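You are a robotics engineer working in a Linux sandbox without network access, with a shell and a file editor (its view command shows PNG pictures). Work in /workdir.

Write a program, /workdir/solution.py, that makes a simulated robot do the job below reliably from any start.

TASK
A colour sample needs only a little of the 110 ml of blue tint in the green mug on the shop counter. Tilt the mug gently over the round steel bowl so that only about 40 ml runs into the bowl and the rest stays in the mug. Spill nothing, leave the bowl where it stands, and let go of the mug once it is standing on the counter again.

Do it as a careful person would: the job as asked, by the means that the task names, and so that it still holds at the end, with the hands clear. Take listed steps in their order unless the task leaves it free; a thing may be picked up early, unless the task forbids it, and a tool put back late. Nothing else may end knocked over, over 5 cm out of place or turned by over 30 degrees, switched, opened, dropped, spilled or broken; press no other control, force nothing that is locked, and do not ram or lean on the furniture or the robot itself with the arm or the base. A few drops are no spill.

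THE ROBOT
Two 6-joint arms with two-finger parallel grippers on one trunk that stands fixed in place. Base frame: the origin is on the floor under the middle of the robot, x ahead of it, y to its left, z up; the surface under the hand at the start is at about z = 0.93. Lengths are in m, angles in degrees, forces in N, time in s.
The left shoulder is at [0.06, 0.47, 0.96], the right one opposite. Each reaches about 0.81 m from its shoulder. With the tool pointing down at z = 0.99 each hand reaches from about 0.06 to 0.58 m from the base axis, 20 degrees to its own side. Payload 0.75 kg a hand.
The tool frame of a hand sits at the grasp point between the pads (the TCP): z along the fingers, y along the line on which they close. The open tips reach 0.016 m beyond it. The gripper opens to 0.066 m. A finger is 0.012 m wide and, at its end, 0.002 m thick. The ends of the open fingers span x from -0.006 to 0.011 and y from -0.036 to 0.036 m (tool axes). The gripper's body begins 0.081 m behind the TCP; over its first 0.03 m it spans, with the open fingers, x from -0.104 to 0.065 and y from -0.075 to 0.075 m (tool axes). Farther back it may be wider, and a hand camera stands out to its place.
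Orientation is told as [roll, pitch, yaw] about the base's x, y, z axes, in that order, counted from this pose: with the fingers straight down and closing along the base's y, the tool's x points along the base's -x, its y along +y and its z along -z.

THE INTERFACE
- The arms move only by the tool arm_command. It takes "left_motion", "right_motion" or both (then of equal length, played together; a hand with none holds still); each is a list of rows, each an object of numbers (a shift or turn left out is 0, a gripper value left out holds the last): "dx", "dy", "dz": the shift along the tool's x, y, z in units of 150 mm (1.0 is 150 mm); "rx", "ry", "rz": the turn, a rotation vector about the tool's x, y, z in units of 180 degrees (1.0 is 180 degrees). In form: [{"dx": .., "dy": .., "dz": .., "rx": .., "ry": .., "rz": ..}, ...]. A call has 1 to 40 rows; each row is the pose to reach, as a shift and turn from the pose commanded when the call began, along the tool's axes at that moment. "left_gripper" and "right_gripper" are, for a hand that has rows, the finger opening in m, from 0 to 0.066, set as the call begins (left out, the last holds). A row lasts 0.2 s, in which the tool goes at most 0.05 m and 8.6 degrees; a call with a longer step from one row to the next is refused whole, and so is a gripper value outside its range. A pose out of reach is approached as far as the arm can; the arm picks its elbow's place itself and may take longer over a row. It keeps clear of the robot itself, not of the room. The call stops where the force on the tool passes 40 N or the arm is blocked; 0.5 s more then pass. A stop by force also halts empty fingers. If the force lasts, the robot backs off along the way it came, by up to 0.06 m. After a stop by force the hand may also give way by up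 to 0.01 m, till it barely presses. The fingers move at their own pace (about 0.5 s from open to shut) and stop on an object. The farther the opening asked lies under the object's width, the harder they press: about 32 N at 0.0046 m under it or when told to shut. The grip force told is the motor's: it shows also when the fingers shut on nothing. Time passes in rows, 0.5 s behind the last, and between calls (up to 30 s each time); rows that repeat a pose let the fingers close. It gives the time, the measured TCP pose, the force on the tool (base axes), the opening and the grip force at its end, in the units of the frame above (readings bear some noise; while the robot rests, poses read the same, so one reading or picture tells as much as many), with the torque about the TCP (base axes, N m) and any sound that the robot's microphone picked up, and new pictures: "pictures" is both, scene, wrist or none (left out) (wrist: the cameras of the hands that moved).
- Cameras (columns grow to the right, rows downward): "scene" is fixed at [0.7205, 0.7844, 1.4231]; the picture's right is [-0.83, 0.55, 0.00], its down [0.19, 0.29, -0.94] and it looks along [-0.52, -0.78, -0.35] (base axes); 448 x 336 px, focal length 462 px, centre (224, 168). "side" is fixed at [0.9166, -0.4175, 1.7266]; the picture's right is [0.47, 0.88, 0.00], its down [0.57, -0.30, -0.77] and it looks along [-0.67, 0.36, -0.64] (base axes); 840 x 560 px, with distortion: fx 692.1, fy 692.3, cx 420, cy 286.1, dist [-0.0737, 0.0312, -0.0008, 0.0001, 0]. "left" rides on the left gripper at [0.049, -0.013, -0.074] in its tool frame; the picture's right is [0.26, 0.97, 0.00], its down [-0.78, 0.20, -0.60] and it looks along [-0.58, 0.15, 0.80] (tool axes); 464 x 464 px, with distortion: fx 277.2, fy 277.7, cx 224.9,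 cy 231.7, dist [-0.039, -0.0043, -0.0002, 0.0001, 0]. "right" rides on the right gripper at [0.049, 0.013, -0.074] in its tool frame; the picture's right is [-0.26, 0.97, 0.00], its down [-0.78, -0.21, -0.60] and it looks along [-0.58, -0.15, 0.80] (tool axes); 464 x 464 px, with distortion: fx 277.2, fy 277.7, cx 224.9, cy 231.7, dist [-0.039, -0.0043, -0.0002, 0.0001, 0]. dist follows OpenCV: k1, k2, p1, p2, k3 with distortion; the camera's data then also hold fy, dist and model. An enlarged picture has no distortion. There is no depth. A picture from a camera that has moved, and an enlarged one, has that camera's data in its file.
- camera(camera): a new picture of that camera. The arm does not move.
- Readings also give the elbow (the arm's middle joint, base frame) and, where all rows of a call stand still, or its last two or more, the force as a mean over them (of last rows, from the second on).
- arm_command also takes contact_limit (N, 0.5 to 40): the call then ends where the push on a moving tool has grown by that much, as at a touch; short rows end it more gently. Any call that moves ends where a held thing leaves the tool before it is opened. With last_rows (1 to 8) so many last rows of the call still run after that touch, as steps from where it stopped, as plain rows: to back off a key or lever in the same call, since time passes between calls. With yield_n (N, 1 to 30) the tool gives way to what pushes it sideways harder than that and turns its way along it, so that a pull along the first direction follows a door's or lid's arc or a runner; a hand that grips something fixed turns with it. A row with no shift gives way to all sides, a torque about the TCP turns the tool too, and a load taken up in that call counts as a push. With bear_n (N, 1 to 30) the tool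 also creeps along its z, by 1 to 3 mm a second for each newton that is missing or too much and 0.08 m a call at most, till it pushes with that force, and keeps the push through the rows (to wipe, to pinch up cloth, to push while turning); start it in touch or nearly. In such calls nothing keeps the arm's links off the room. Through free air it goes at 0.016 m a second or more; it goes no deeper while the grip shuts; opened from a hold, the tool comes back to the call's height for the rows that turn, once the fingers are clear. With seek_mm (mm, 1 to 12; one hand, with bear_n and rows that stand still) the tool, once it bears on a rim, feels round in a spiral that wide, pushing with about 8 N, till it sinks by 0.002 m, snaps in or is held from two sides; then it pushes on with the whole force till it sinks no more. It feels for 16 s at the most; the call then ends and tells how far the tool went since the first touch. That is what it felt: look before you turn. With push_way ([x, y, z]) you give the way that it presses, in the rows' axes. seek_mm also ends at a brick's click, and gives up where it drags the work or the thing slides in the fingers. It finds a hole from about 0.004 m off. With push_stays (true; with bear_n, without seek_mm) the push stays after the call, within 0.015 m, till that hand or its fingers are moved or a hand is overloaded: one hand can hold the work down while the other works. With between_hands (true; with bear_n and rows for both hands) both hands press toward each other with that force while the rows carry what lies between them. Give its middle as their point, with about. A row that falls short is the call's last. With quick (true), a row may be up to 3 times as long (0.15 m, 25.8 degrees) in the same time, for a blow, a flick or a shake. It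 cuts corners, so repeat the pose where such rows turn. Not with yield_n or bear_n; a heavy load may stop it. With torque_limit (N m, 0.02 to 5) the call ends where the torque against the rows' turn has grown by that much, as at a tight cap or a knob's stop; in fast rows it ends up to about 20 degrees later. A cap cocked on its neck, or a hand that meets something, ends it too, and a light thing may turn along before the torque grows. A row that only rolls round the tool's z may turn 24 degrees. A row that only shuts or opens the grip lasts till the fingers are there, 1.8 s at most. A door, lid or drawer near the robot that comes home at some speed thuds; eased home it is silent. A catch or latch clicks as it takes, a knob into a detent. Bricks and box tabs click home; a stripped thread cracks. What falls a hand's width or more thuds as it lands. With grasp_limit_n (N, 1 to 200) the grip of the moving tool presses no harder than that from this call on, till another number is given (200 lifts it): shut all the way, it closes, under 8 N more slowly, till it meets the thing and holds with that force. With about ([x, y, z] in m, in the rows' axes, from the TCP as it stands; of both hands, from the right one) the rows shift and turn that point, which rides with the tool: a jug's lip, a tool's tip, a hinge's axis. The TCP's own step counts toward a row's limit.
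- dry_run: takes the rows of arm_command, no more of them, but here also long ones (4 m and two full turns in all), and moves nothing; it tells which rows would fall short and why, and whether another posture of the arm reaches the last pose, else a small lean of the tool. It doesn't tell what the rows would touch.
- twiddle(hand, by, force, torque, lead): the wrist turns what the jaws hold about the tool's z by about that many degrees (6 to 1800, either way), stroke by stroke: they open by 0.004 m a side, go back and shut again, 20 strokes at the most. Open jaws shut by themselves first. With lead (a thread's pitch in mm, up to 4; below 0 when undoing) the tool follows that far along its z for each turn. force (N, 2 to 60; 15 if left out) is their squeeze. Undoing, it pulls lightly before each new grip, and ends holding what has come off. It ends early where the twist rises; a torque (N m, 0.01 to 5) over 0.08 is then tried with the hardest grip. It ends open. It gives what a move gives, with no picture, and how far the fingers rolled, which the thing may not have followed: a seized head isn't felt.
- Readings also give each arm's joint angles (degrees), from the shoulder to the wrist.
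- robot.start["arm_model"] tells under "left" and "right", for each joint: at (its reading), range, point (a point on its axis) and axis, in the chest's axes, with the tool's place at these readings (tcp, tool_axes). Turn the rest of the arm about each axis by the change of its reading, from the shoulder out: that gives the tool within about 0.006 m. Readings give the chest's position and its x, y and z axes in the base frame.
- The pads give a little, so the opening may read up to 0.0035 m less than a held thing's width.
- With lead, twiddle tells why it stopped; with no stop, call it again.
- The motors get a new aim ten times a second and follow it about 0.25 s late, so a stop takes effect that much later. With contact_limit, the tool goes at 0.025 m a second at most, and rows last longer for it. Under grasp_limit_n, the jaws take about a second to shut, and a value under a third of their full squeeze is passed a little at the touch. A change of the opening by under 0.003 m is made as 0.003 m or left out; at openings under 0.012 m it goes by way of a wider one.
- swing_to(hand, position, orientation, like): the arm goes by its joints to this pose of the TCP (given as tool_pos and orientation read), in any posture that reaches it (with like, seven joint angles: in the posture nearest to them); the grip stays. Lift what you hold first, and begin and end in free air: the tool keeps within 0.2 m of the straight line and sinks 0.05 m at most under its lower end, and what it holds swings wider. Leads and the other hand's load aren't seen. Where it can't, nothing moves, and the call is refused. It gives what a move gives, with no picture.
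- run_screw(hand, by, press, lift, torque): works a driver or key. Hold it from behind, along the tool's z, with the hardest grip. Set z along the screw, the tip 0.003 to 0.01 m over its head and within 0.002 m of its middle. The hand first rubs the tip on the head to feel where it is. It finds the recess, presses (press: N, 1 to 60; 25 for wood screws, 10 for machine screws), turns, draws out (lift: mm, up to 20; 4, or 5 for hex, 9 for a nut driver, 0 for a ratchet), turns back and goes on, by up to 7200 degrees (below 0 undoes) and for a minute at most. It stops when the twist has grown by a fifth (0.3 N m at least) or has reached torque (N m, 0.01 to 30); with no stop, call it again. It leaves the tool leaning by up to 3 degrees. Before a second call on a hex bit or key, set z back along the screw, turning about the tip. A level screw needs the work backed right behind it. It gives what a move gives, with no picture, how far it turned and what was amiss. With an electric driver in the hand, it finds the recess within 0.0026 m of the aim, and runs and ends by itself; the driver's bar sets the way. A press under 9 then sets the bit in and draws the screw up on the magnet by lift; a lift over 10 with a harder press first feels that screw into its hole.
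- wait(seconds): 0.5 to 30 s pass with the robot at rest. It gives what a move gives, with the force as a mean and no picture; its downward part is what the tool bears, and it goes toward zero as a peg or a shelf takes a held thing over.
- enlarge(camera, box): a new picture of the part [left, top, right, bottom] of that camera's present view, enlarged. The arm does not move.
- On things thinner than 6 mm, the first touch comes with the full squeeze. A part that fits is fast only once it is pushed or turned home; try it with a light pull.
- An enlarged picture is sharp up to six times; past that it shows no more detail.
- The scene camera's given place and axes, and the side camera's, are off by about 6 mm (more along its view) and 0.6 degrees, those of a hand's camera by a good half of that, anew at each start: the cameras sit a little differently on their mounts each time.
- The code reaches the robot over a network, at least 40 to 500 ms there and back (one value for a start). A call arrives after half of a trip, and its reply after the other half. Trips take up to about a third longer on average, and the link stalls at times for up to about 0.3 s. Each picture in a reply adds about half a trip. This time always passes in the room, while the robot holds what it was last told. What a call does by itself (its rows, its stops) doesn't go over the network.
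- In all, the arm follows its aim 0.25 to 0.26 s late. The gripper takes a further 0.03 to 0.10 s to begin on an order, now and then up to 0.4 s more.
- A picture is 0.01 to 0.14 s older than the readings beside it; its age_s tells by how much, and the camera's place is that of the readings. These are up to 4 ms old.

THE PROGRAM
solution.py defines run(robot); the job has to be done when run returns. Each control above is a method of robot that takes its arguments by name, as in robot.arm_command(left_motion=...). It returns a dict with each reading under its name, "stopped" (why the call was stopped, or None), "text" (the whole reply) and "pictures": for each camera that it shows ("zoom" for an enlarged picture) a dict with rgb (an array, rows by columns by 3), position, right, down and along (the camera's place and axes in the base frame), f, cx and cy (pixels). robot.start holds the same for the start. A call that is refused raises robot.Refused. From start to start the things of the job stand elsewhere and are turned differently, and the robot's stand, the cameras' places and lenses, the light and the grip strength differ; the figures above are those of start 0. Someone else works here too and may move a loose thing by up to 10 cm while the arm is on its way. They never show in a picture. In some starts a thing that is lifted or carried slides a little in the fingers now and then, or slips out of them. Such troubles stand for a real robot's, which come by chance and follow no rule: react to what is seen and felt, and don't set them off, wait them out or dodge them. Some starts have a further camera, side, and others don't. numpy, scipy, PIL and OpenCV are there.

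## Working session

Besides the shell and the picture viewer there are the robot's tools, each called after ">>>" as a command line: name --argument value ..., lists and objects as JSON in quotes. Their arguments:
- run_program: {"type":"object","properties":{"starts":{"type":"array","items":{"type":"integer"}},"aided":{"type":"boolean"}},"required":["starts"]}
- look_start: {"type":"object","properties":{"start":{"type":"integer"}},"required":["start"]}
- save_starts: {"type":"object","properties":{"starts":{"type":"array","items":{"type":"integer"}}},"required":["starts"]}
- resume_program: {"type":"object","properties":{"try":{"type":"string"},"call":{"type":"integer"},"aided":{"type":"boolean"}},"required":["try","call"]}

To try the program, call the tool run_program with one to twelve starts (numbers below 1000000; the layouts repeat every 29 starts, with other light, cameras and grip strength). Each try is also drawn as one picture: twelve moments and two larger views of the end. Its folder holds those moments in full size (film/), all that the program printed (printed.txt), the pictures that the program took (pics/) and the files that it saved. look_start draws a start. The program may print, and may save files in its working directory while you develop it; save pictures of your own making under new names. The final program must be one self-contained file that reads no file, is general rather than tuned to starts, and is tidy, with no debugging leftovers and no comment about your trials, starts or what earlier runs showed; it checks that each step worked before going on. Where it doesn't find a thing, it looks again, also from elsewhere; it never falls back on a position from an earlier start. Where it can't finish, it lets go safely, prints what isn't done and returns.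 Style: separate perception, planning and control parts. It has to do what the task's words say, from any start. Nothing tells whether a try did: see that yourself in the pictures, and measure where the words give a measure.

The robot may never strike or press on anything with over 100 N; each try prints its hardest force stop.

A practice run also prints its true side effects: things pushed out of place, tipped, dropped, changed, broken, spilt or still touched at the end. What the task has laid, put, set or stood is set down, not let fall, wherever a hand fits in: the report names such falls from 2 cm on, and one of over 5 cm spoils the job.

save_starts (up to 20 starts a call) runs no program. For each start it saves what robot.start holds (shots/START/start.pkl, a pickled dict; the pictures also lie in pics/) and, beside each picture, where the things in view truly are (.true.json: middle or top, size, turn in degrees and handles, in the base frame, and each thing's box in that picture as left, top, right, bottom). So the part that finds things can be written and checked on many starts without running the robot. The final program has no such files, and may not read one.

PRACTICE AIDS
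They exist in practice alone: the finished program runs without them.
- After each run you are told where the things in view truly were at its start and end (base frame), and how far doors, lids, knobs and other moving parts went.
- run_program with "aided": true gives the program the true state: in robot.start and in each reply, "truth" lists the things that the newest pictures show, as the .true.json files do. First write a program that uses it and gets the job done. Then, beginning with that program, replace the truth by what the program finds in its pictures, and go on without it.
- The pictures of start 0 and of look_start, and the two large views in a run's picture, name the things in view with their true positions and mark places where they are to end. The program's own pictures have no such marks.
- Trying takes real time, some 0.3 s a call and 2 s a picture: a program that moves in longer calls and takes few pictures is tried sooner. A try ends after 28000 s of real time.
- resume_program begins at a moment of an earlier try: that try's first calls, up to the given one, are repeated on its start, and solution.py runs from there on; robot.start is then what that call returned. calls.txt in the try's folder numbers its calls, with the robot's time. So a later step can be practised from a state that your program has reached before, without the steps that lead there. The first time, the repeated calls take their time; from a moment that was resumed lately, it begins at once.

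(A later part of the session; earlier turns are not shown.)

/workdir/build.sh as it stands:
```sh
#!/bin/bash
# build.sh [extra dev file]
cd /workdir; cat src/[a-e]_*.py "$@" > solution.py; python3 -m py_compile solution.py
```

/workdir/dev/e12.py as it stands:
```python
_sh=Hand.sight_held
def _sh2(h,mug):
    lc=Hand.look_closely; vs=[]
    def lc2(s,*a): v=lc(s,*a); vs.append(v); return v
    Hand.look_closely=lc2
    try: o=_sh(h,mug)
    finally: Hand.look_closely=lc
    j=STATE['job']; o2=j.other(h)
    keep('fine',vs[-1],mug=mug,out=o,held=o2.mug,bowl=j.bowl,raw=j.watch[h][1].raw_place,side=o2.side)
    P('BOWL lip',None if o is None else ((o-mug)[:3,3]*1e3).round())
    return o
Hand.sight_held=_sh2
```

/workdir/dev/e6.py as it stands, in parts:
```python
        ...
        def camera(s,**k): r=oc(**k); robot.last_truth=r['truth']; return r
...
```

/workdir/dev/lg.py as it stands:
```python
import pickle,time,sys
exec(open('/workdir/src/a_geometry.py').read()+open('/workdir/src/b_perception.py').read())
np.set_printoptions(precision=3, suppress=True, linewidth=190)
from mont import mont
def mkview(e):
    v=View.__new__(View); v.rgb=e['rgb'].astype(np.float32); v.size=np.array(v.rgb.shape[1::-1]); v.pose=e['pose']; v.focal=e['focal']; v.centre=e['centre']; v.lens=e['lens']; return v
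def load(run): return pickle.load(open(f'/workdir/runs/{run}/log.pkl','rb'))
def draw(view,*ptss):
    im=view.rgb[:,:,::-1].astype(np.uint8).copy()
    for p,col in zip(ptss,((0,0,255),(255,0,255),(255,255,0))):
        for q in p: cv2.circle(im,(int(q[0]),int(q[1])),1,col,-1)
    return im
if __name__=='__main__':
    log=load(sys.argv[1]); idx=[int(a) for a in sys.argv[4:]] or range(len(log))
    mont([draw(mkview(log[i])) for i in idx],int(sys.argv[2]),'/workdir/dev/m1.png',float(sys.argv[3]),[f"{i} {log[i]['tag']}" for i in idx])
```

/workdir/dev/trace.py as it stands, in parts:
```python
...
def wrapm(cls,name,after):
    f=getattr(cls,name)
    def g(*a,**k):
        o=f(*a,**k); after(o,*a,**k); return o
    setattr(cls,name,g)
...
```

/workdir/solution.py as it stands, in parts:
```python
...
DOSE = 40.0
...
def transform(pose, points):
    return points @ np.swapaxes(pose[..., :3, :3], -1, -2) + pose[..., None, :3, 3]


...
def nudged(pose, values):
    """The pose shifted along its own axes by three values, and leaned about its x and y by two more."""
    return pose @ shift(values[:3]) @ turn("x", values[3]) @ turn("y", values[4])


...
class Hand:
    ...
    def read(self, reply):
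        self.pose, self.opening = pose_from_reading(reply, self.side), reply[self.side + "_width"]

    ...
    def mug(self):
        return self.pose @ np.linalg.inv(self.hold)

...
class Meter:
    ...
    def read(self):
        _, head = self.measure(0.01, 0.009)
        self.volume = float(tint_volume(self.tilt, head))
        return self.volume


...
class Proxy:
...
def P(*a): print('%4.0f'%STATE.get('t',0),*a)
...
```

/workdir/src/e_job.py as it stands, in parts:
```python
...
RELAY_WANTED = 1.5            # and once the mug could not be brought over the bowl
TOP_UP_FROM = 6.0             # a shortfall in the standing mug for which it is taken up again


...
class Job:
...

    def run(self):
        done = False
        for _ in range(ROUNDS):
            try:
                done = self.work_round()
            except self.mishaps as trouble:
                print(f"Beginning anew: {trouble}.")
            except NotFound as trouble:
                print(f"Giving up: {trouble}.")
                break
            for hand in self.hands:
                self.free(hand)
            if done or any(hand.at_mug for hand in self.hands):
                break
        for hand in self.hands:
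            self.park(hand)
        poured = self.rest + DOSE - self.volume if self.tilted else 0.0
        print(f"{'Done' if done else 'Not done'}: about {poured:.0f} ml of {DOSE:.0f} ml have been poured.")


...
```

View /workdir/runs/031_start424/film.png

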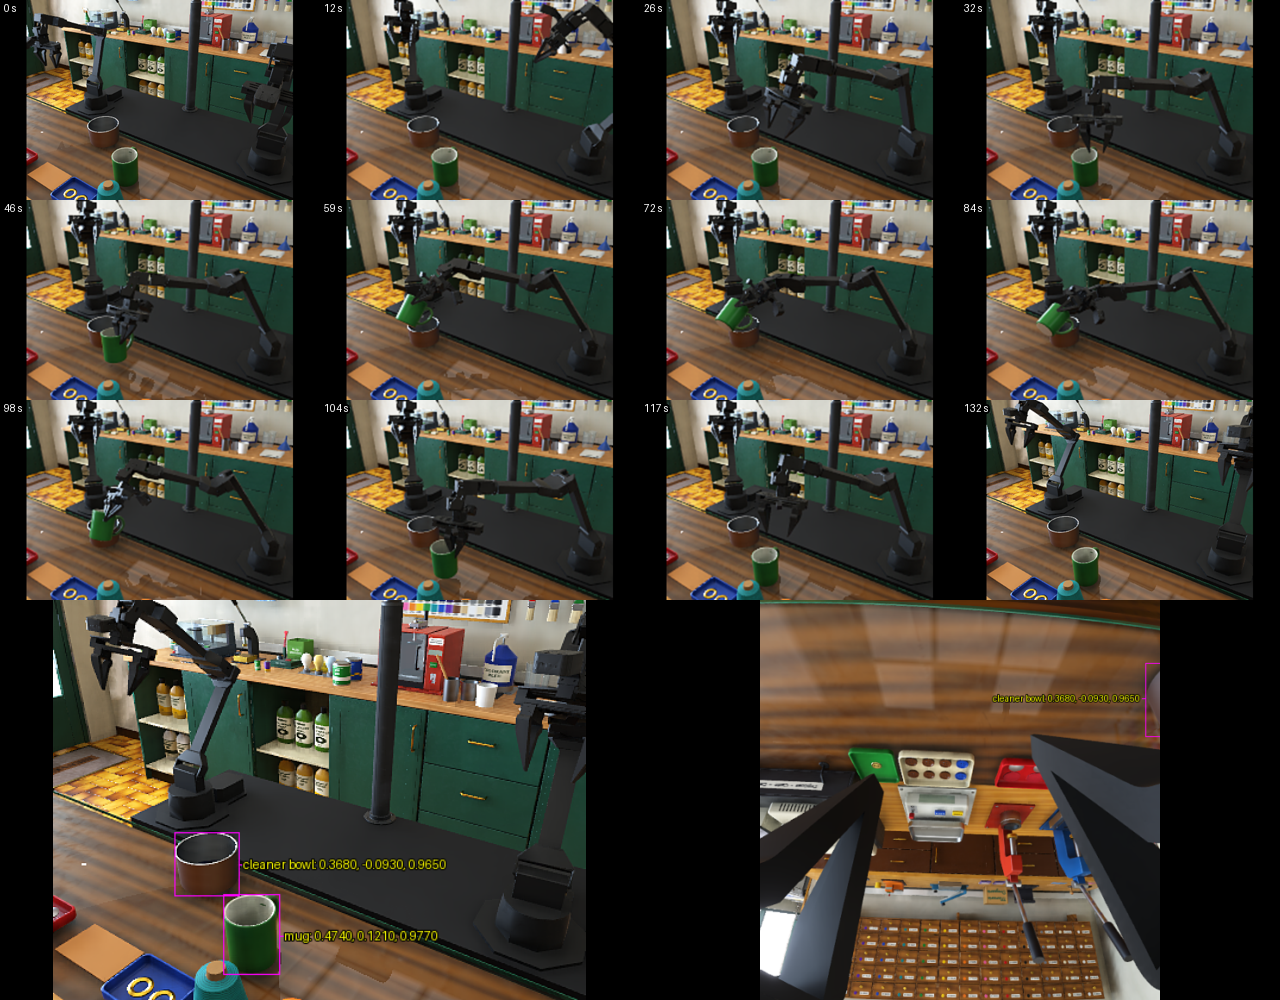

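```bash
cd /workdir; python3 - <<'EOF'
def sub(path, old, new):
    s=open(path).read(); assert s.count(old)==1, (path, old, s.count(old)); open(path,'w').write(s.replace(old,new))
E='src/e_job.py'
sub(E,'''        poured = self.rest + DOSE - self.volume if self.tilted else 0.0
        print(f"{'Done' if done else 'Not done'}: about {poured:.0f} ml of {DOSE:.0f} ml have been poured.")
''','''        self.report(done)
''')
sub(E,'''    def run(self):
        done = False''','''    def report(self, done):
        poured = self.rest + DOSE - self.volume if self.tilted else 0.0
        if not done:
            print(f"Not done: the mug was not seen standing with the dose gone; about {poured:.0f} ml were poured.")
        elif poured > DOSE + TOO_MUCH:
            print(f"Not done as asked: about {poured:.0f} ml have left the mug instead of {DOSE:.0f} ml.")
        else:
            print(f"Done: about {poured:.0f} ml were poured, and {self.volume:.0f} ml stay in the mug.")

    def run(self):
        done = False''')
sub(E,'''TOP_UP_FROM = 6.0             # a shortfall in the standing mug for which it is taken up again
''','''TOP_UP_FROM = 6.0             # a shortfall for which the standing mug is taken up again
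TOO_MUCH = 10.0               # an excess that is no longer about the dose
''')
EOF
./build.sh; awk 'length>120{print FILENAME": "FNR": "length}' src/*.py; python3 -m pyflakes solution.py 2>&1 | head; python3 - <<'EOF'
import ast,re
s=open('/workdir/solution.py').read(); t=ast.parse(s)
names=[]
for n in ast.walk(t):
    if isinstance(n,(ast.FunctionDef,ast.ClassDef)): names.append(n.name)
for n in t.body:
    if isinstance(n,ast.Assign):
        for x in n.targets:
            names+= [e.id for e in ast.walk(x) if isinstance(e,ast.Name)]
    if isinstance(n,(ast.Import,ast.ImportFrom)): names+=[a.asname or a.name for a in n.names]
names+=re.findall(r'self\.(\w+)',s)
print([n for n in set(names) if len(re.findall(r'\b'+n+r'\b',s))<2], len(s.splitlines()))
print(re.findall(r'.*(?:trial|start \d|run \d|debug|open\(|pickle).*',s))
EOF
sed -n '/^# Control: the job/,/^class Job/p' solution.py
```

```text
python3.13: No module named pyflakes
[] 1493
['        def misses(trial):', '                    for points, (good, found, normals) in zip(curves(trial), matches)]', '        def residuals(trial):', '            off = np.concatenate(misses(trial)) / spread', '            return np.concatenate([np.sign(off) * np.sqrt(np.log1p(off ** 2)), 2 * trial / sways])', '        values, (seen,) = fit_curves(view, lambda trial: [transform(nudged(guess, trial), vessel.outline)],', '    values, (seen,) = fit_curves(view, lambda trial: [tint_edge(mug, *surface(trial), 900)], [edges],']
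# Control: the job
# --------------------------------------------------------------------------

# Where the cameras are aimed in a search: x, and y counted toward the hand's own side.
SEARCH_TARGETS = [(0.42, 0.15), (0.38, 0.35), (0.42, -0.08), (0.3, 0.1), (0.4, 0.58), (0.56, 0.2)]
ROUNDS = 12
POUR_STEPS = 25
RUN_ON = 3.5                  # what still runs out while the mug is tilted back
LIP_TOLERANCE = 0.01
RELAY_SHUNNED = 0.01          # a relay's worth once the mug has been stood nearer
RELAY_WANTED = 1.5            # and once the mug could not be brought over the bowl
TOP_UP_FROM = 6.0             # a shortfall for which the standing mug is taken up again
TOO_MUCH = 10.0               # an excess that is no longer about the dose


class NotFound(Exception):
    """A thing shows from nowhere."""


class Job:
```

```bash
cd /workdir; sed -i 's/\btrial\b/estimate/g' src/b_perception.py; python3 - <<'EOF'
def sub(path, old, new):
    s=open(path).read(); assert s.count(old)==1, (path, old, s.count(old)); open(path,'w').write(s.replace(old,new))
B='src/b_perception.py'
sub(B,'lambda estimate: [transform(nudged(guess, estimate), vessel.outline)],','lambda estimate: [transform(nudged(guess, estimate), vessel.outline)],')
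EOF
./build.sh; awk 'length>120{print FILENAME": "FNR": "length}' src/*.py; cp -r src dev/src_v9; md5sum solution.py
```

```text
1dfbf9883d62b78aeef4601427a365dd  solution.py
```

>>> run_program --starts '[500,501,502,503,504,505,506,507,508,509,510,511]'

```text
start 500: the program ran to its end; ended at 302 s after 169 calls; force stops 0; side effects: none; picture: runs/032_start500/film.png
truly, at the start (base frame, m): mug middle [0.512, 0.189, 0.977], turned 84.0 degrees; cleaner bowl middle [0.436, -0.102, 0.965], turned -34.0 degrees; coat button middle [0.66, -0.49, 0.937], turned 0.0 degrees; coat button middle [0.66, -0.53, 0.937], turned 0.0 degrees; ribbon reel middle [0.675, 0.516, 0.944], turned 0.0 degrees; coat button middle [0.66, -0.57, 0.937], turned 0.0 degrees; ribbon reel middle [0.675, 0.401, 0.944], turned 0.0 degrees; button blank middle [0.663, -0.36, 0.937], turned 0.0 degrees; coat button middle [0.66, -0.61, 0.937], turned 0.0 degrees
truly, at the end (base frame, m): mug middle [0.454, -0.011, 0.977], turned 50.0 degrees; cleaner bowl middle [0.434, -0.15, 0.965], turned -39.0 degrees
truly, parts that move: wool winder crank turns from 0 (shut) to 360 (open) degrees: -0 at the start, -0 to -0 on the way, -0 at the end; wool winder turntable turns from 0 (shut) to 360 (open) degrees: -0 at the start, -0 to -0 on the way, -0 at the end; ribbon meter crank turns from 0 (shut) to 360 (open) degrees: -0 at the start, -0 to -0 on the way, -0 at the end; eyelet press lever turns from 0 (shut) to 55 (open) degrees: -0 at the start, -0 to -0 on the way, -0 at the end; button press lever turns from 0 (shut) to 55 (open) degrees: -0 at the start, -0 to -0 on the way, -0 at the end
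Beginning anew: the right arm was stopped: stopped in row 7 (right hand): the held thing left the tool; the commanded pose is now the measured one.
While freeing the hand, the mug has slipped out of the fingers.
Done: about 39 ml were poured, and 38 ml stay in the mug.

start 501: the program ran to its end; ended at 246 s after 146 calls; force stops 0; side effects: none; picture: runs/032_start501/film.png
truly, at the start (base frame, m): mug middle [0.384, 0.174, 0.977], turned -103.0 degrees; cleaner bowl middle [0.314, -0.211, 0.965], turned -93.0 degrees; button blank middle [0.563, -0.45, 0.937], turned 0.0 degrees; button blank middle [0.563, -0.51, 0.937], turned 0.0 degrees; ribbon reel middle [0.575, 0.477, 0.944], turned 0.0 degrees; blank dish middle [0.585, -0.475, 0.941], turned 90.0 degrees; ribbon reel middle [0.575, 0.362, 0.944], turned 0.0 degrees; leather disc middle [0.606, -0.45, 0.935], turned 0.0 degrees; coat button middle [0.56, -0.64, 0.937], turned 0.0 degrees; leather disc middle [0.606, -0.51, 0.935], turned 0.0 degrees; leather luggage tag middle [0.57, -0.295, 0.931], turned 90.0 degrees; coat button middle [0.56, -0.68, 0.937], turned 0.0 degrees; wool cone middle [0.575, 0.217, 0.99], turned 0.0 degrees; coat button middle [0.61, -0.64, 0.937], turned 0.0 degrees; coat button middle [0.56, -0.72, 0.937], turned 0.0 degrees; button dish middle [0.585, -0.7, 0.941], turned 90.0 degrees
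truly, at the end (base frame, m): mug middle [0.335, -0.011, 0.977], turned -170.0 degrees; cleaner bowl middle [0.314, -0.211, 0.965], turned -93.0 degrees
truly, parts that move: ribbon meter crank turns from 0 (shut) to 360 (open) degrees: -0 at the start, -0 to -0 on the way, -0 at the end; ribbon meter turntable turns from 0 (shut) to 360 (open) degrees: -0 at the start, -0 to -0 on the way, -0 at the end; wool winder crank turns from 0 (shut) to 360 (open) degrees: -0 at the start, -0 to -0 on the way, -0 at the end; ribbon pinch lever turns from 0 (shut) to 60 (open) degrees: 0 at the start, 0 to 0 on the way, 0 at the end; wool winder turntable turns from 0 (shut) to 360 (open) degrees: -0 at the start, -0 to -0 on the way, -0 at the end; eyelet press lever turns from 0 (shut) to 55 (open) degrees: -0 at the start, -0 to -0 on the way, -0 at the end
Done: about 41 ml were poured, and 36 ml stay in the mug.

start 502: the program ran to its end; ended at 163 s after 96 calls; force stops 0; side effects: none; picture: runs/032_start502/film.png
truly, at the start (base frame, m): mug middle [0.446, 0.249, 0.977], turned -105.0 degrees; cleaner bowl middle [0.448, -0.031, 0.965], turned 152.0 degrees; button blank middle [0.563, -0.45, 0.937], turned 0.0 degrees; button blank middle [0.563, -0.51, 0.937], turned 0.0 degrees; blank dish middle [0.585, -0.475, 0.941], turned 90.0 degrees; leather disc middle [0.606, -0.45, 0.935], turned 0.0 degrees; leather disc middle [0.606, -0.51, 0.935], turned 0.0 degrees; coat button middle [0.56, -0.64, 0.937], turned 0.0 degrees; wool cone middle [0.575, 0.273, 0.99], turned 0.0 degrees; leather luggage tag middle [0.57, -0.295, 0.931], turned 90.0 degrees; wool cone middle [0.575, 0.158, 0.99], turned 0.0 degrees; coat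 button middle [0.56, -0.68, 0.937], turned 0.0 degrees; coat button middle [0.61, -0.64, 0.937], turned 0.0 degrees; coat button middle [0.56, -0.72, 0.937], turned 0.0 degrees; button dish middle [0.585, -0.7, 0.941], turned 90.0 degrees; coat button middle [0.61, -0.68, 0.937], turned 0.0 degrees
truly, at the end (base frame, m): mug middle [0.451, 0.251, 0.977], turned -95.0 degrees; cleaner bowl middle [0.448, -0.031, 0.965], turned 152.0 degrees; button blank middle [0.563, -0.45, 0.937], turned 0.0 degrees; button blank middle [0.563, -0.51, 0.937], turned 0.0 degrees
truly, parts that move: ribbon meter crank turns from 0 (shut) to 360 (open) degrees: -0 at the start, -0 to -0 on the way, -0 at the end; ribbon meter zero key slides from 0 (shut) to 3 (open) mm: -0 at the start, -0 to -0 on the way, -0 at the end; ribbon meter turntable turns from 0 (shut) to 360 (open) degrees: -0 at the start, -0 to -0 on the way, -0 at the end; ribbon pinch lever turns from 0 (shut) to 60 (open) degrees: 0 at the start, 0 to 0 on the way, 0 at the end; wool winder crank turns from 0 (shut) to 360 (open) degrees: -0 at the start, -0 to -0 on the way, -0 at the end; wool winder turntable turns from 0 (shut) to 360 (open) degrees: -0 at the start, -0 to -0 on the way, -0 at the end; eyelet press lever turns from 0 (shut) to 55 (open) degrees: -0 at the start, -0 to -0 on the way, -0 at the end; eyelet press ram slides from 0 (shut) to 37 (open) mm: 0 at the start, 0 to 0 on the way, 0 at the end
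Done: about 39 ml were poured, and 68 ml stay in the mug.

start 503: the program ran to its end; ended at 157 s after 90 calls; force stops 0; side effects: none; picture: runs/032_start503/film.png
truly, at the start (base frame, m): mug middle [0.345, 0.227, 0.977], turned -64.0 degrees; cleaner bowl middle [0.323, -0.046, 0.965], turned 42.0 degrees; wool cone middle [0.471, 0.215, 0.99], turned 0.0 degrees; wool cone middle [0.471, 0.1, 0.99], turned 0.0 degrees; button blank middle [0.563, -0.46, 0.937], turned 0.0 degrees; button blank middle [0.563, -0.4, 0.937], turned 0.0 degrees; ribbon reel middle [0.471, 0.36, 0.944], turned 0.0 degrees; coat button middle [0.56, -0.59, 0.937], turned 0.0 degrees; blank dish middle [0.585, -0.425, 0.941], turned 90.0 degrees; coat button middle [0.56, -0.63, 0.937], turned 0.0 degrees; leather disc middle [0.606, -0.46, 0.935], turned 0.0 degrees; leather disc middle [0.606, -0.4, 0.935], turned 0.0 degrees; coat button middle [0.56, -0.67, 0.937], turned 0.0 degrees; coat button middle [0.61, -0.59, 0.937], turned 0.0 degrees; button dish middle [0.585, -0.65, 0.941], turned 90.0 degrees; coat button middle [0.61, -0.63, 0.937], turned 0.0 degrees
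truly, at the end (base frame, m): mug middle [0.346, 0.229, 0.977], turned -59.0 degrees; cleaner bowl middle [0.323, -0.046, 0.965], turned 42.0 degrees; ribbon reel middle [0.471, 0.475, 0.944], turned 0.0 degrees; ribbon reel middle [0.471, 0.36, 0.944], turned 0.0 degrees; wool cone middle [0.471, 0.215, 0.99], turned 0.0 degrees; button blank middle [0.563, -0.46, 0.937], turned 0.0 degrees
truly, parts that move: ribbon meter crank turns from 0 (shut) to 360 (open) degrees: -0 at the start, -0 to -0 on the way, -0 at the end; wool winder crank turns from 0 (shut) to 360 (open) degrees: -0 at the start, -0 to -0 on the way, -0 at the end
Done: about 41 ml were poured, and 36 ml stay in the mug.

start 504: the program ran to its end; ended at 174 s after 92 calls; force stops 0; side effects: none; picture: runs/032_start504/film.png
truly, at the start (base frame, m): mug middle [0.506, 0.168, 0.977], turned -34.0 degrees; cleaner bowl middle [0.363, -0.093, 0.965], turned 122.0 degrees; button blank middle [0.613, -0.46, 0.937], turned 0.0 degrees; button blank middle [0.613, -0.4, 0.937], turned 0.0 degrees; coat button middle [0.61, -0.59, 0.937], turned 0.0 degrees; blank dish middle [0.635, -0.425, 0.941], turned 90.0 degrees; coat button middle [0.61, -0.63, 0.937], turned 0.0 degrees; leather disc middle [0.656, -0.46, 0.935], turned 0.0 degrees; leather disc middle [0.656, -0.4, 0.935], turned 0.0 degrees; coat button middle [0.61, -0.67, 0.937], turned 0.0 degrees; coat button middle [0.66, -0.59, 0.937], turned 0.0 degrees; button dish middle [0.635, -0.65, 0.941], turned 90.0 degrees; coat button middle [0.61, -0.71, 0.937], turned 0.0 degrees
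truly, at the end (base frame, m): mug middle [0.506, 0.168, 0.977], turned -26.0 degrees; cleaner bowl middle [0.363, -0.093, 0.965], turned 122.0 degrees
truly, parts that move: ribbon meter crank turns from 0 (shut) to 360 (open) degrees: -0 at the start, -0 to -0 on the way, -0 at the end; wool winder crank turns from 0 (shut) to 360 (open) degrees: -0 at the start, -0 to -0 on the way, -0 at the end; wool winder turntable turns from 0 (shut) to 360 (open) degrees: -0 at the start, -0 to -0 on the way, -0 at the end; ribbon meter turntable turns from 0 (shut) to 360 (open) degrees: -0 at the start, -0 to -0 on the way, -0 at the end
Done: about 42 ml were poured, and 67 ml stay in the mug.

start 505: the program ran to its end; ended at 348 s after 200 calls; force stops 0; side effects: none; picture: runs/032_start505/film.png
truly, at the start (base frame, m): mug middle [0.43, 0.236, 0.977], turned -77.0 degrees; cleaner bowl middle [0.405, -0.096, 0.965], turned 153.0 degrees; coat button middle [0.61, -0.46, 0.937], turned 0.0 degrees; coat button middle [0.61, -0.42, 0.937], turned 0.0 degrees; coat button middle [0.61, -0.38, 0.937], turned 0.0 degrees; coat button middle [0.61, -0.34, 0.937], turned 0.0 degrees; button dish middle [0.635, -0.4, 0.941], turned 90.0 degrees; wool cone middle [0.625, 0.278, 0.99], turned 0.0 degrees; coin middle [0.635, -0.547, 0.935], turned 0.0 degrees; coin dish middle [0.635, -0.547, 0.938], turned 0.0 degrees; coat button middle [0.66, -0.46, 0.937], turned 0.0 degrees; coat button middle [0.66, -0.42, 0.937], turned 0.0 degrees; coat button middle [0.66, -0.38, 0.937], turned 0.0 degrees; brass eyelet middle [0.635, 0.172, 0.936], turned 0.0 degrees; eyelet dish middle [0.635, 0.15, 0.941], turned 90.0 degrees; brass eyelet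 middle [0.635, 0.126, 0.936], turned 0.0 degrees
truly, at the end (base frame, m): mug middle [0.36, 0.019, 0.977], turned -137.0 degrees; cleaner bowl middle [0.405, -0.096, 0.965], turned 153.0 degrees
truly, parts that move: wool winder crank turns from 0 (shut) to 360 (open) degrees: -0 at the start, -0 to -0 on the way, -0 at the end; wool winder turntable turns from 0 (shut) to 360 (open) degrees: -0 at the start, -0 to -0 on the way, -0 at the end; eyelet press ram slides from 0 (shut) to 37 (open) mm: 0 at the start, 0 to 0 on the way, 0 at the end; eyelet press punch slides from 0 (shut) to 10 (open) mm: -0 at the start, -0 to -0 on the way, -0 at the end; eyelet press lever turns from 0 (shut) to 55 (open) degrees: -0 at the start, -0 to -0 on the way, -0 at the end; button press lever turns from 0 (shut) to 55 (open) degrees: -0 at the start, -0 to -0 on the way, -0 at the end
Beginning anew: the mug has slid in the fingers.
Beginning anew: the mug has slid in the fingers.
Done: about 39 ml were poured, and 71 ml stay in the mug.

start 506: the program ran to its end; ended at 131 s after 92 calls; force stops 0; side effects: none; picture: runs/032_start506/film.png
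truly, at the start (base frame, m): mug middle [0.375, 0.067, 0.977], turned -169.0 degrees; cleaner bowl middle [0.307, -0.056, 0.965], turned 89.0 degrees; ribbon reel middle [0.543, 0.475, 0.944], turned 0.0 degrees; ribbon reel middle [0.543, 0.36, 0.944], turned 0.0 degrees; button blank middle [0.563, -0.46, 0.937], turned 0.0 degrees; button blank middle [0.563, -0.4, 0.937], turned 0.0 degrees; coat button middle [0.56, -0.59, 0.937], turned 0.0 degrees; blank dish middle [0.585, -0.425, 0.941], turned 90.0 degrees; coat button middle [0.56, -0.63, 0.937], turned 0.0 degrees; leather disc middle [0.606, -0.46, 0.935], turned 0.0 degrees; leather disc middle [0.606, -0.4, 0.935], turned 0.0 degrees; coat button middle [0.56, -0.67, 0.937], turned 0.0 degrees; wool cone middle [0.543, 0.215, 0.99], turned 0.0 degrees; coat button middle [0.61, -0.59, 0.937], turned 0.0 degrees; button dish middle [0.585, -0.65, 0.941], turned 90.0 degrees; coat button middle [0.61, -0.63, 0.937], turned 0.0 degrees
truly, at the end (base frame, m): mug middle [0.377, 0.065, 0.977], turned -164.0 degrees; cleaner bowl middle [0.307, -0.056, 0.965], turned 89.0 degrees; ribbon reel middle [0.543, 0.475, 0.944], turned 0.0 degrees; button blank middle [0.563, -0.46, 0.937], turned 0.0 degrees; button blank middle [0.563, -0.4, 0.937], turned 0.0 degrees
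truly, parts that move: wool winder crank turns from 0 (shut) to 360 (open) degrees: -0 at the start, -0 to -0 on the way, -0 at the end; ribbon meter crank turns from 0 (shut) to 360 (open) degrees: -0 at the start, -0 to -0 on the way, -0 at the end; wool winder turntable turns from 0 (shut) to 360 (open) degrees: -0 at the start, -0 to -0 on the way, -0 at the end
Done: about 41 ml were poured, and 58 ml stay in the mug.

start 507: the program ran to its end; ended at 148 s after 89 calls; force stops 0; side effects: none; picture: runs/032_start507/film.png
truly, at the start (base frame, m): mug middle [0.348, 0.364, 0.977], turned 175.0 degrees; cleaner bowl middle [0.346, 0.02, 0.965], turned 121.0 degrees; button blank middle [0.563, -0.46, 0.937], turned 0.0 degrees; button blank middle [0.563, -0.4, 0.937], turned 0.0 degrees; coat button middle [0.56, -0.59, 0.937], turned 0.0 degrees; blank dish middle [0.585, -0.425, 0.941], turned 90.0 degrees; wool cone middle [0.575, 0.35, 0.99], turned 0.0 degrees; coat button middle [0.56, -0.63, 0.937], turned 0.0 degrees; leather disc middle [0.606, -0.46, 0.935], turned 0.0 degrees; leather disc middle [0.606, -0.4, 0.935], turned 0.0 degrees; wool cone middle [0.575, 0.235, 0.99], turned 0.0 degrees; coat button middle [0.56, -0.67, 0.937], turned 0.0 degrees; coat button middle [0.61, -0.59, 0.937], turned 0.0 degrees; button dish middle [0.585, -0.65, 0.941], turned 90.0 degrees; coat button middle [0.61, -0.63, 0.937], turned 0.0 degrees; coat button middle [0.56, -0.71, 0.937], turned 0.0 degrees
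truly, at the end (base frame, m): mug middle [0.349, 0.362, 0.977], turned 177.0 degrees; cleaner bowl middle [0.346, 0.02, 0.965], turned 121.0 degrees; button blank middle [0.563, -0.46, 0.937], turned 0.0 degrees; wool cone middle [0.575, 0.35, 0.99], turned 0.0 degrees
truly, parts that move: ribbon meter crank turns from 0 (shut) to 360 (open) degrees: -0 at the start, -0 to -0 on the way, -0 at the end; ribbon meter zero key slides from 0 (shut) to 3 (open) mm: -0 at the start, -0 to -0 on the way, -0 at the end; ribbon pinch lever turns from 0 (shut) to 60 (open) degrees: 0 at the start, 0 to 0 on the way, 0 at the end; wool winder crank turns from 0 (shut) to 360 (open) degrees: -0 at the start, -0 to -0 on the way, -0 at the end; wool winder turntable turns from 0 (shut) to 360 (open) degrees: -0 at the start, -0 to -0 on the way, -0 at the end; ribbon meter turntable turns from 0 (shut) to 360 (open) degrees: -0 at the start, -0 to -0 on the way, -0 at the end
Done: about 42 ml were poured, and 67 ml stay in the mug.

start 508: the program ran to its end; ended at 128 s after 88 calls; force stops 0; side effects: none; picture: runs/032_start508/film.png
truly, at the start (base frame, m): mug middle [0.437, 0.279, 0.977], turned 69.0 degrees; cleaner bowl middle [0.408, -0.03, 0.965], turned 104.0 degrees; button blank middle [0.613, -0.46, 0.937], turned 0.0 degrees; button blank middle [0.613, -0.4, 0.937], turned 0.0 degrees; coat button middle [0.61, -0.59, 0.937], turned 0.0 degrees; blank dish middle [0.635, -0.425, 0.941], turned 90.0 degrees; coat button middle [0.61, -0.63, 0.937], turned 0.0 degrees; leather disc middle [0.656, -0.46, 0.935], turned 0.0 degrees; wool cone middle [0.625, 0.218, 0.99], turned 0.0 degrees; leather disc middle [0.656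, -0.4, 0.935], turned 0.0 degrees; coat button middle [0.61, -0.67, 0.937], turned 0.0 degrees; wool cone middle [0.625, 0.333, 0.99], turned 0.0 degrees; coat button middle [0.66, -0.59, 0.937], turned 0.0 degrees; button dish middle [0.635, -0.65, 0.941], turned 90.0 degrees
truly, at the end (base frame, m): mug middle [0.432, 0.281, 0.977], turned 89.0 degrees; cleaner bowl middle [0.408, -0.03, 0.965], turned 104.0 degrees
truly, parts that move: ribbon meter crank turns from 0 (shut) to 360 (open) degrees: -0 at the start, -0 to -0 on the way, -0 at the end; ribbon meter zero key slides from 0 (shut) to 3 (open) mm: -0 at the start, -0 to -0 on the way, -0 at the end; ribbon meter turntable turns from 0 (shut) to 360 (open) degrees: -0 at the start, -0 to -0 on the way, -0 at the end; wool winder crank turns from 0 (shut) to 360 (open) degrees: -0 at the start, -0 to -0 on the way, -0 at the end; wool winder turntable turns from 0 (shut) to 360 (open) degrees: -0 at the start, -0 to -0 on the way, -0 at the end
Done: about 41 ml were poured, and 45 ml stay in the mug.

start 509: the program ran to its end; ended at 356 s after 200 calls; force stops 0; side effects: none; picture: runs/032_start509/film.png
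truly, at the start (base frame, m): mug middle [0.332, 0.042, 0.977], turned -42.0 degrees; cleaner bowl middle [0.302, -0.202, 0.965], turned 171.0 degrees; ribbon reel middle [0.531, 0.475, 0.944], turned 0.0 degrees; ribbon reel middle [0.531, 0.36, 0.944], turned 0.0 degrees; wool cone middle [0.531, 0.215, 0.99], turned 0.0 degrees; leather luggage tag middle [0.57, -0.245, 0.931], turned 90.0 degrees; brass eyelet middle [0.585, -0.124, 0.936], turned 0.0 degrees; eyelet dish middle [0.585, -0.1, 0.941], turned 90.0 degrees; brass eyelet middle [0.585, -0.078, 0.936], turned 0.0 degrees; wool cone middle [0.531, 0.1, 0.99], turned 0.0 degrees; button blank middle [0.563, -0.4, 0.937], turned 0.0 degrees
truly, at the end (base frame, m): mug middle [0.329, -0.075, 0.977], turned -15.0 degrees; cleaner bowl middle [0.301, -0.215, 0.965], turned 171.0 degrees; ribbon reel middle [0.531, 0.475, 0.944], turned 0.0 degrees; ribbon reel middle [0.531, 0.36, 0.944], turned 0.0 degrees
truly, parts that move: wool winder crank turns from 0 (shut) to 360 (open) degrees: -0 at the start, -0 to -0 on the way, -0 at the end; eyelet press lever turns from 0 (shut) to 55 (open) degrees: -0 at the start, -0 to -0 on the way, -0 at the end
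Beginning anew: the right arm was stopped: stopped in row 6 (right hand): the held thing left the tool; the commanded pose is now the measured one.
While freeing the hand, the mug has slipped out of the fingers.
Beginning anew: the mug has slid in the fingers.
Done: about 41 ml were poured, and 65 ml stay in the mug.

start 510: the program ran to its end; ended at 373 s after 219 calls; force stops 0; side effects: none; picture: runs/032_start510/film.png
truly, at the start (base frame, m): mug middle [0.338, 0.181, 0.977], turned -105.0 degrees; cleaner bowl middle [0.316, -0.095, 0.965], turned 159.0 degrees; wool cone middle [0.468, 0.2, 0.99], turned 0.0 degrees; wool cone middle [0.468, 0.315, 0.99], turned 0.0 degrees; coat button middle [0.56, -0.49, 0.937], turned 0.0 degrees; coat button middle [0.56, -0.53, 0.937], turned 0.0 degrees; coat button middle [0.56, -0.57, 0.937], turned 0.0 degrees; button blank middle [0.563, -0.36, 0.937], turned 0.0 degrees; coat button middle [0.56, -0.61, 0.937], turned 0.0 degrees; button dish middle [0.585, -0.55, 0.941], turned 90.0 degrees; coat button middle [0.61, -0.49, 0.937], turned 0.0 degrees; button blank middle [0.563, -0.3, 0.937], turned 0.0 degrees; coat button middle [0.61, -0.53, 0.937], turned 0.0 degrees; blank dish middle [0.585, -0.325, 0.941], turned 90.0 degrees; leather disc middle [0.606, -0.36, 0.935], turned 0.0 degrees; coat button middle [0.61, -0.57, 0.937], turned 0.0 degrees
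truly, at the end (base frame, m): mug middle [0.321, 0.062, 0.977], turned 122.0 degrees; cleaner bowl middle [0.316, -0.095, 0.965], turned 159.0 degrees; wool cone middle [0.468, 0.315, 0.99], turned 0.0 degrees; wool cone middle [0.468, 0.2, 0.99], turned 0.0 degrees
truly, parts that move: wool winder crank turns from 0 (shut) to 360 (open) degrees: -0 at the start, -0 to -0 on the way, -0 at the end
Beginning anew: the mug could not be brought over the bowl.
Beginning anew: the mug has slid in the fingers.
Done: about 39 ml were poured, and 40 ml stay in the mug.

start 511: the program ran to its end; ended at 129 s after 97 calls; force stops 0; side effects: none; picture: runs/032_start511/film.png
truly, at the start (base frame, m): mug middle [0.476, 0.119, 0.977], turned -167.0 degrees; cleaner bowl middle [0.368, -0.093, 0.965], turned -90.0 degrees; coat button middle [0.61, -0.48, 0.937], turned 0.0 degrees; coat button middle [0.61, -0.44, 0.937], turned 0.0 degrees; coat button middle [0.61, -0.52, 0.937], turned 0.0 degrees; coat button middle [0.61, -0.56, 0.937], turned 0.0 degrees; button dish middle [0.635, -0.5, 0.941], turned 90.0 degrees; button blank middle [0.613, -0.31, 0.937], turned 0.0 degrees; coat button middle [0.66, -0.48, 0.937], turned 0.0 degrees; coat button middle [0.66, -0.44, 0.937], turned 0.0 degrees; coat button middle [0.66, -0.52, 0.937], turned 0.0 degrees; coat button middle [0.66, -0.56, 0.937], turned 0.0 degrees; wool cone middle [0.625, 0.182, 0.99], turned 0.0 degrees; coin middle [0.635, -0.647, 0.935], turned 0.0 degrees; coin dish middle [0.635, -0.647, 0.938], turned 0.0 degrees; button blank middle [0.613, -0.25, 0.937], turned 0.0 degrees
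truly, at the end (base frame, m): mug middle [0.478, 0.116, 0.977], turned -158.0 degrees; cleaner bowl middle [0.368, -0.093, 0.965], turned -90.0 degrees
truly, parts that move: wool winder crank turns from 0 (shut) to 360 (open) degrees: -0 at the start, -0 to -0 on the way, -0 at the end; wool winder turntable turns from 0 (shut) to 360 (open) degrees: -0 at the start, -0 to -0 on the way, -0 at the end; eyelet press lever turns from 0 (shut) to 55 (open) degrees: -0 at the start, -0 to -0 on the way, -0 at the end; eyelet press punch slides from 0 (shut) to 10 (open) mm: -0 at the start, -0 to -0 on the way, -0 at the end; ribbon meter crank turns from 0 (shut) to 360 (open) degrees: -0 at the start, -0 to -0 on the way, -0 at the end; eyelet press ram slides from 0 (shut) to 37 (open) mm: 0 at the start, 0 to 0 on the way, 0 at the end
Done: about 37 ml were poured, and 67 ml stay in the mug.
```

View /workdir/runs/032_start500/film.png

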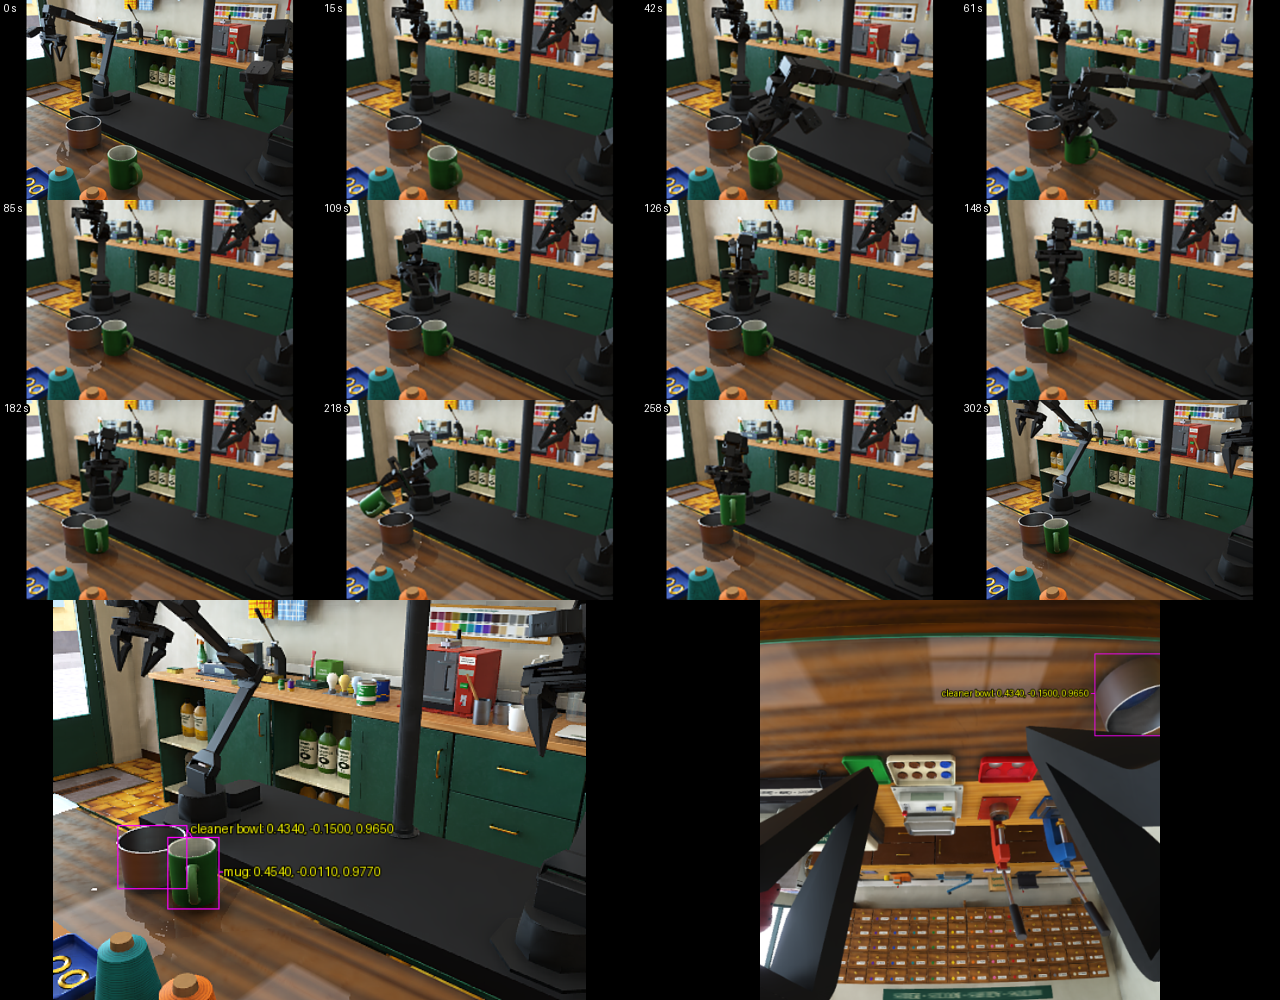

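```bash
cd /workdir/runs/032_start500; ls; ls pics | wc -l; grep -n -i "left the tool" calls.txt | cut -c1-200; head -5 calls.txt | cut -c1-200
```

```text
calls.txt
film
film.png
pics
printed.txt
solution.py
184
1 3.6 s arm_command
2 3.8 s camera
3 4.7 s enlarge
4 5.0 s enlarge
5 5.4 s enlarge
```

```bash
cd /workdir/runs/032_start500; sed -n '55,100p' calls.txt | tr '\n' ';'; echo; ls pics | grep png | sed -n '36,64p' | tr '\n' ' '; ls film; cd /workdir; cp solution.py dev/final_v9.py; cat > dev/e14.py <<'EOF'
_ga=Proxy.__getattr__
def _ga2(s,n):
    g=_ga(s,n)
    def f(**k):
        o=g(**k)
        if n=='arm_command' and any(h.at_mug for h in STATE['job'].hands):
            T=s.r.camera(camera='scene')['truth']; T=T['things'] if isinstance(T,dict) else T
            d={t['name']:t for t in T}; b=d.get('cleaner bowl'); m=d.get('mug')
            P('  T bowl',b and b['centre'],'mug',m and (m['centre'],m['tilt']),o['stopped'] and 'STOP')
        return o
    return f
EOF
echo
```

```text
55 95.5 s enlarge;56 95.8 s enlarge;57 102.4 s arm_command;58 109.5 s arm_command;59 109.6 s camera;60 110.8 s enlarge;61 111.1 s enlarge;62 118.6 s arm_command;63 125.6 s arm_command;64 125.8 s enlarge;65 128.3 s arm_command;66 128.5 s enlarge;67 131.0 s arm_command;68 131.2 s enlarge;69 132.7 s arm_command;70 132.9 s enlarge;71 135.0 s arm_command;72 135.2 s enlarge;73 137.7 s arm_command;74 137.8 s enlarge;75 140.4 s arm_command;76 140.5 s enlarge;77 140.8 s enlarge;78 143.7 s arm_command;79 145.2 s arm_command;80 148.2 s arm_command;81 149.9 s arm_command;82 150.0 s camera;83 150.8 s enlarge;84 158.2 s arm_command;85 158.4 s camera;86 159.5 s enlarge;87 161.2 s arm_command;88 167.4 s arm_command;89 167.6 s camera;90 168.4 s enlarge;91 168.7 s enlarge;92 175.5 s arm_command;93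 182.0 s arm_command;94 182.1 s camera;95 182.9 s enlarge;96 183.2 s enlarge;97 185.7 s arm_command;98 185.8 s enlarge;99 188.6 s arm_command;100 188.7 s enlarge;
069_zoom.png 074_right.png 075_zoom.png 076_zoom.png 081_zoom.png 083_zoom.png 085_zoom.png 088_zoom.png 090_zoom.png 092_zoom.png 095_zoom.png 096_zoom.png 102_left.png 103_zoom.png 106_right.png 107_zoom.png 111_left.png 112_zoom.png 113_zoom.png 117_right.png 118_zoom.png 119_zoom.png 121_zoom.png 123_zoom.png 125_zoom.png 128_zoom.png 130_zoom.png 132_zoom.png 133_zoom.png 00_0s.png
01_15s.png
02_42s.png
03_61s.png
04_85s.png
05_109s.png
06_126s.png
07_148s.png
08_182s.png
09_218s.png
10_258s.png
11_302s.png
```

```bash
cd /workdir; cat > dev/e14.py <<'EOF'
def _tb(o,h,*a):
    d={t['name']:t for t in STATE.get('truth',[])}; b=d.get('cleaner bowl'); m=d.get('mug')
    P('  T bowl',b and b['centre'],'mug',m and (m['centre'],m['tilt']))
wrapm(Hand,'take',_tb)
EOF
./build.sh dev/trace.py dev/e12.py dev/e14.py
```

```text
(no output)
```

>>> run_program --starts '[500,509]' --aided true

```text
start 500: the program ran to its end; ended at 237 s after 135 calls; force stops 0; side effects: none; picture: runs/033_start500/film.png
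truly, at the start (base frame, m): mug middle [0.512, 0.189, 0.977], turned 84.0 degrees; cleaner bowl middle [0.436, -0.102, 0.965], turned -34.0 degrees; coat button middle [0.66, -0.49, 0.937], turned 0.0 degrees; coat button middle [0.66, -0.53, 0.937], turned 0.0 degrees; ribbon reel middle [0.675, 0.516, 0.944], turned 0.0 degrees; coat button middle [0.66, -0.57, 0.937], turned 0.0 degrees; ribbon reel middle [0.675, 0.401, 0.944], turned 0.0 degrees; button blank middle [0.663, -0.36, 0.937], turned 0.0 degrees; coat button middle [0.66, -0.61, 0.937], turned 0.0 degrees
truly, at the end (base frame, m): mug middle [0.423, 0.049, 0.977], turned 60.0 degrees; cleaner bowl middle [0.436, -0.102, 0.965], turned -34.0 degrees
truly, parts that move: wool winder crank turns from 0 (shut) to 360 (open) degrees: -0 at the start, -0 to -0 on the way, -0 at the end; wool winder turntable turns from 0 (shut) to 360 (open) degrees: -0 at the start, -0 to -0 on the way, -0 at the end; ribbon meter crank turns from 0 (shut) to 360 (open) degrees: -0 at the start, -0 to -0 on the way, -0 at the end; eyelet press lever turns from 0 (shut) to 55 (open) degrees: -0 at the start, -0 to -0 on the way, -0 at the end; eyelet press ram slides from 0 (shut) to 37 (open) mm: 0 at the start, 0 to 0 on the way, 0 at the end
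  27 mug left [0.5   0.173] hdl 88 V 78.3 rest 38.3
  27 plan left score 5.6 az -80 (array([0.404, 0.034]), 90)
  96 mug left [0.4  0.04] hdl 98 V 78.0 rest 38.0
 111 mug right [0.408 0.029] hdl 94 V 78.1 rest 38.1
 111 plan right score 6.0 az -160 False
 141 BOWL HIDDEN [ 0.435 -0.104  1.   ]
 155 stance lip -137 heading 180 inset 0 [56. 62. 68. 75. 81.]
 183 V 41.3 tilt 79.1 head 3.9
 226 mug right [0.414 0.029] hdl 60 V 40.8 rest 38.1
Done: about 37 ml were poured, and 41 ml stay in the mug.

start 509: the program ran to its end; ended at 519 s after 412 calls; force stops 0; side effects: mug tipped; spilled 92 ml or g; bath beaker was pushed out of place; something was spilt; picture: runs/033_start509/film.png
truly, at the start (base frame, m): mug middle [0.332, 0.042, 0.977], turned -42.0 degrees; cleaner bowl middle [0.302, -0.202, 0.965], turned 171.0 degrees; ribbon reel middle [0.531, 0.475, 0.944], turned 0.0 degrees; ribbon reel middle [0.531, 0.36, 0.944], turned 0.0 degrees; wool cone middle [0.531, 0.215, 0.99], turned 0.0 degrees; leather luggage tag middle [0.57, -0.245, 0.931], turned 90.0 degrees; brass eyelet middle [0.585, -0.124, 0.936], turned 0.0 degrees; eyelet dish middle [0.585, -0.1, 0.941], turned 90.0 degrees; brass eyelet middle [0.585, -0.078, 0.936], turned 0.0 degrees; wool cone middle [0.531, 0.1, 0.99], turned 0.0 degrees; button blank middle [0.563, -0.4, 0.937], turned 0.0 degrees
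truly, at the end (base frame, m): mug middle [0.365, -0.2, 0.961], turned 15.0 degrees; cleaner bowl middle [0.294, -0.349, 0.965], turned 120.0 degrees; ribbon reel middle [0.531, 0.475, 0.944], turned 0.0 degrees; ribbon reel middle [0.531, 0.36, 0.944], turned 0.0 degrees
truly, parts that move: wool winder crank turns from 0 (shut) to 360 (open) degrees: -0 at the start, -0 to -0 on the way, -0 at the end; ribbon pinch lever turns from 0 (shut) to 60 (open) degrees: 0 at the start, 0 to 0 on the way, 0 at the end; ribbon meter zero key slides from 0 (shut) to 3 (open) mm: -0 at the start, -0 to -0 on the way, -0 at the end; ribbon meter crank turns from 0 (shut) to 360 (open) degrees: -0 at the start, -0 to -0 on the way, -0 at the end; ribbon meter turntable turns from 0 (shut) to 360 (open) degrees: -0 at the start, -0 to -0 on the way, -0 at the end
  31 mug left [0.326 0.064] hdl -44 V 108.5 rest 68.5
  31 plan left score 9.5 az 100 (array([ 0.315, -0.045]), -40)
  93 mug right [ 0.306 -0.056] hdl -34 V 106.2 rest 66.2
  93 plan right score 9.9 az -70 False
Beginning anew: the right arm was stopped: stopped in row 12 (right hand): the held thing left the tool; the commanded pose is now
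While freeing the hand, the mug has slipped out of the fingers.
Giving up: the standing mug's handle and contents could not be made out.
Not done: the mug was not seen standing with the dose gone; about 0 ml were poured.
```

```bash
cd /workdir/runs/033_start509; awk '/plan right/{p=1} p' full.txt | grep -v servo | cut -c1-130 | awk '{k=$0; sub(/^ *[0-9]+ +/,"",k); if(k!=last) print; last=k}' | head -60; cd ../../dev; python3 - <<'EOF'
from lg import *
L=load('033_start509')
for e in L:
    if e['tag']=='cmd' and e['side']=='right' and 105<e['t']<140: print('%.1f'%e['t'],len(e['rows']),e['pose0'][:3,3],e['pose'][:3,3],np.round(e['F'],0),e['held'],e['stopped'] and e['stopped'][:40])
EOF
```

```text
  93 plan right score 9.9 az -70 False
 108   T bowl [0.302, -0.202, 0.965] mug ([0.327, -0.062, 0.977], 0)
 118   T bowl [0.302, -0.202, 0.965] mug ([0.327, -0.063, 0.978], 1)
 118   hold r33.2 d18.2 lean 23.8/1.6 az-69 w7.4 tilt 2.5 true 1 F6 q [ 66  15  84 -22  78 -96]
 121   T bowl [0.302, -0.202, 0.965] mug ([0.328, -0.066, 0.995], 5)
 121   hold r34.3 d17.4 lean 19.7/-1.9 az-72 w6.4 tilt 3.4 true 5 F21 q [ 66  16  79 -21  84 -99]
 124   T bowl [0.302, -0.202, 0.965] mug ([0.328, -0.061, 0.996], 1)
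 124   hold r34.4 d17.3 lean 19.8/-1.9 az-72 w6.4 tilt 1.9 true 1 F22 q [  64   15   79  -18   82 -100]
 124   T bowl [0.302, -0.202, 0.965] mug ([0.328, -0.061, 0.996], 1)
 124 bowlcheck same
Beginning anew: the right arm was stopped: stopped in row 12 (right hand): the held thing left the tool; the commanded pose is now
While freeing the hand, the mug has slipped out of the fingers.
 134   T bowl [0.294, -0.349, 0.965] mug ([0.365, -0.2, 0.961], 89)
 189 bowl [ 0.297 -0.359  1.   ] [array([ 0.299, -0.357]), array([ 0.299, -0.365])]
 198   T bowl [0.294, -0.349, 0.965] mug ([0.365, -0.2, 0.961], 89)
Giving up: the standing mug's handle and contents could not be made out.
Not done: the mug was not seen standing with the dose gone; about 0 ml were poured.
107.9 27 [ 0.289 -0.082  1.102] [ 0.269 -0.082  1.097] [ -6. -17. -11.] False None
111.0 10 [ 0.269 -0.08   1.096] [ 0.287 -0.09   1.047] [ 6. 17.  6.] False None
114.0 9 [ 0.287 -0.089  1.047] [ 0.307 -0.097  1.014] [0. 4. 7.] False None
116.0 4 [ 0.306 -0.096  1.013] [ 0.309 -0.095  1.007] [0. 2. 6.] False None
118.2 4 [ 0.308 -0.093  1.007] [ 0.309 -0.095  1.007] [-2. -2.  5.] False None
121.0 8 [ 0.308 -0.093  1.006] [ 0.307 -0.095  1.026] [ -7. -17. -11.] True None
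124.1 10 [ 0.307 -0.093  1.026] [ 0.308 -0.091  1.027] [ 8. 20.  2.] True None
128.2 13 [ 0.308 -0.09   1.026] [ 0.319 -0.137  1.117] [ -7. -13. -10.] True stopped in row 12 (right hand): the held
129.8 4 [ 0.319 -0.137  1.117] [ 0.319 -0.138  1.118] [-4. -8. -9.] True None
133.0 12 [ 0.319 -0.138  1.118] [ 0.291 -0.135  1.184] [ -6. -17. -17.] False None
134.5 4 [ 0.291 -0.135  1.184] [ 0.291 -0.134  1.207] [ -7. -17. -18.] False None
```

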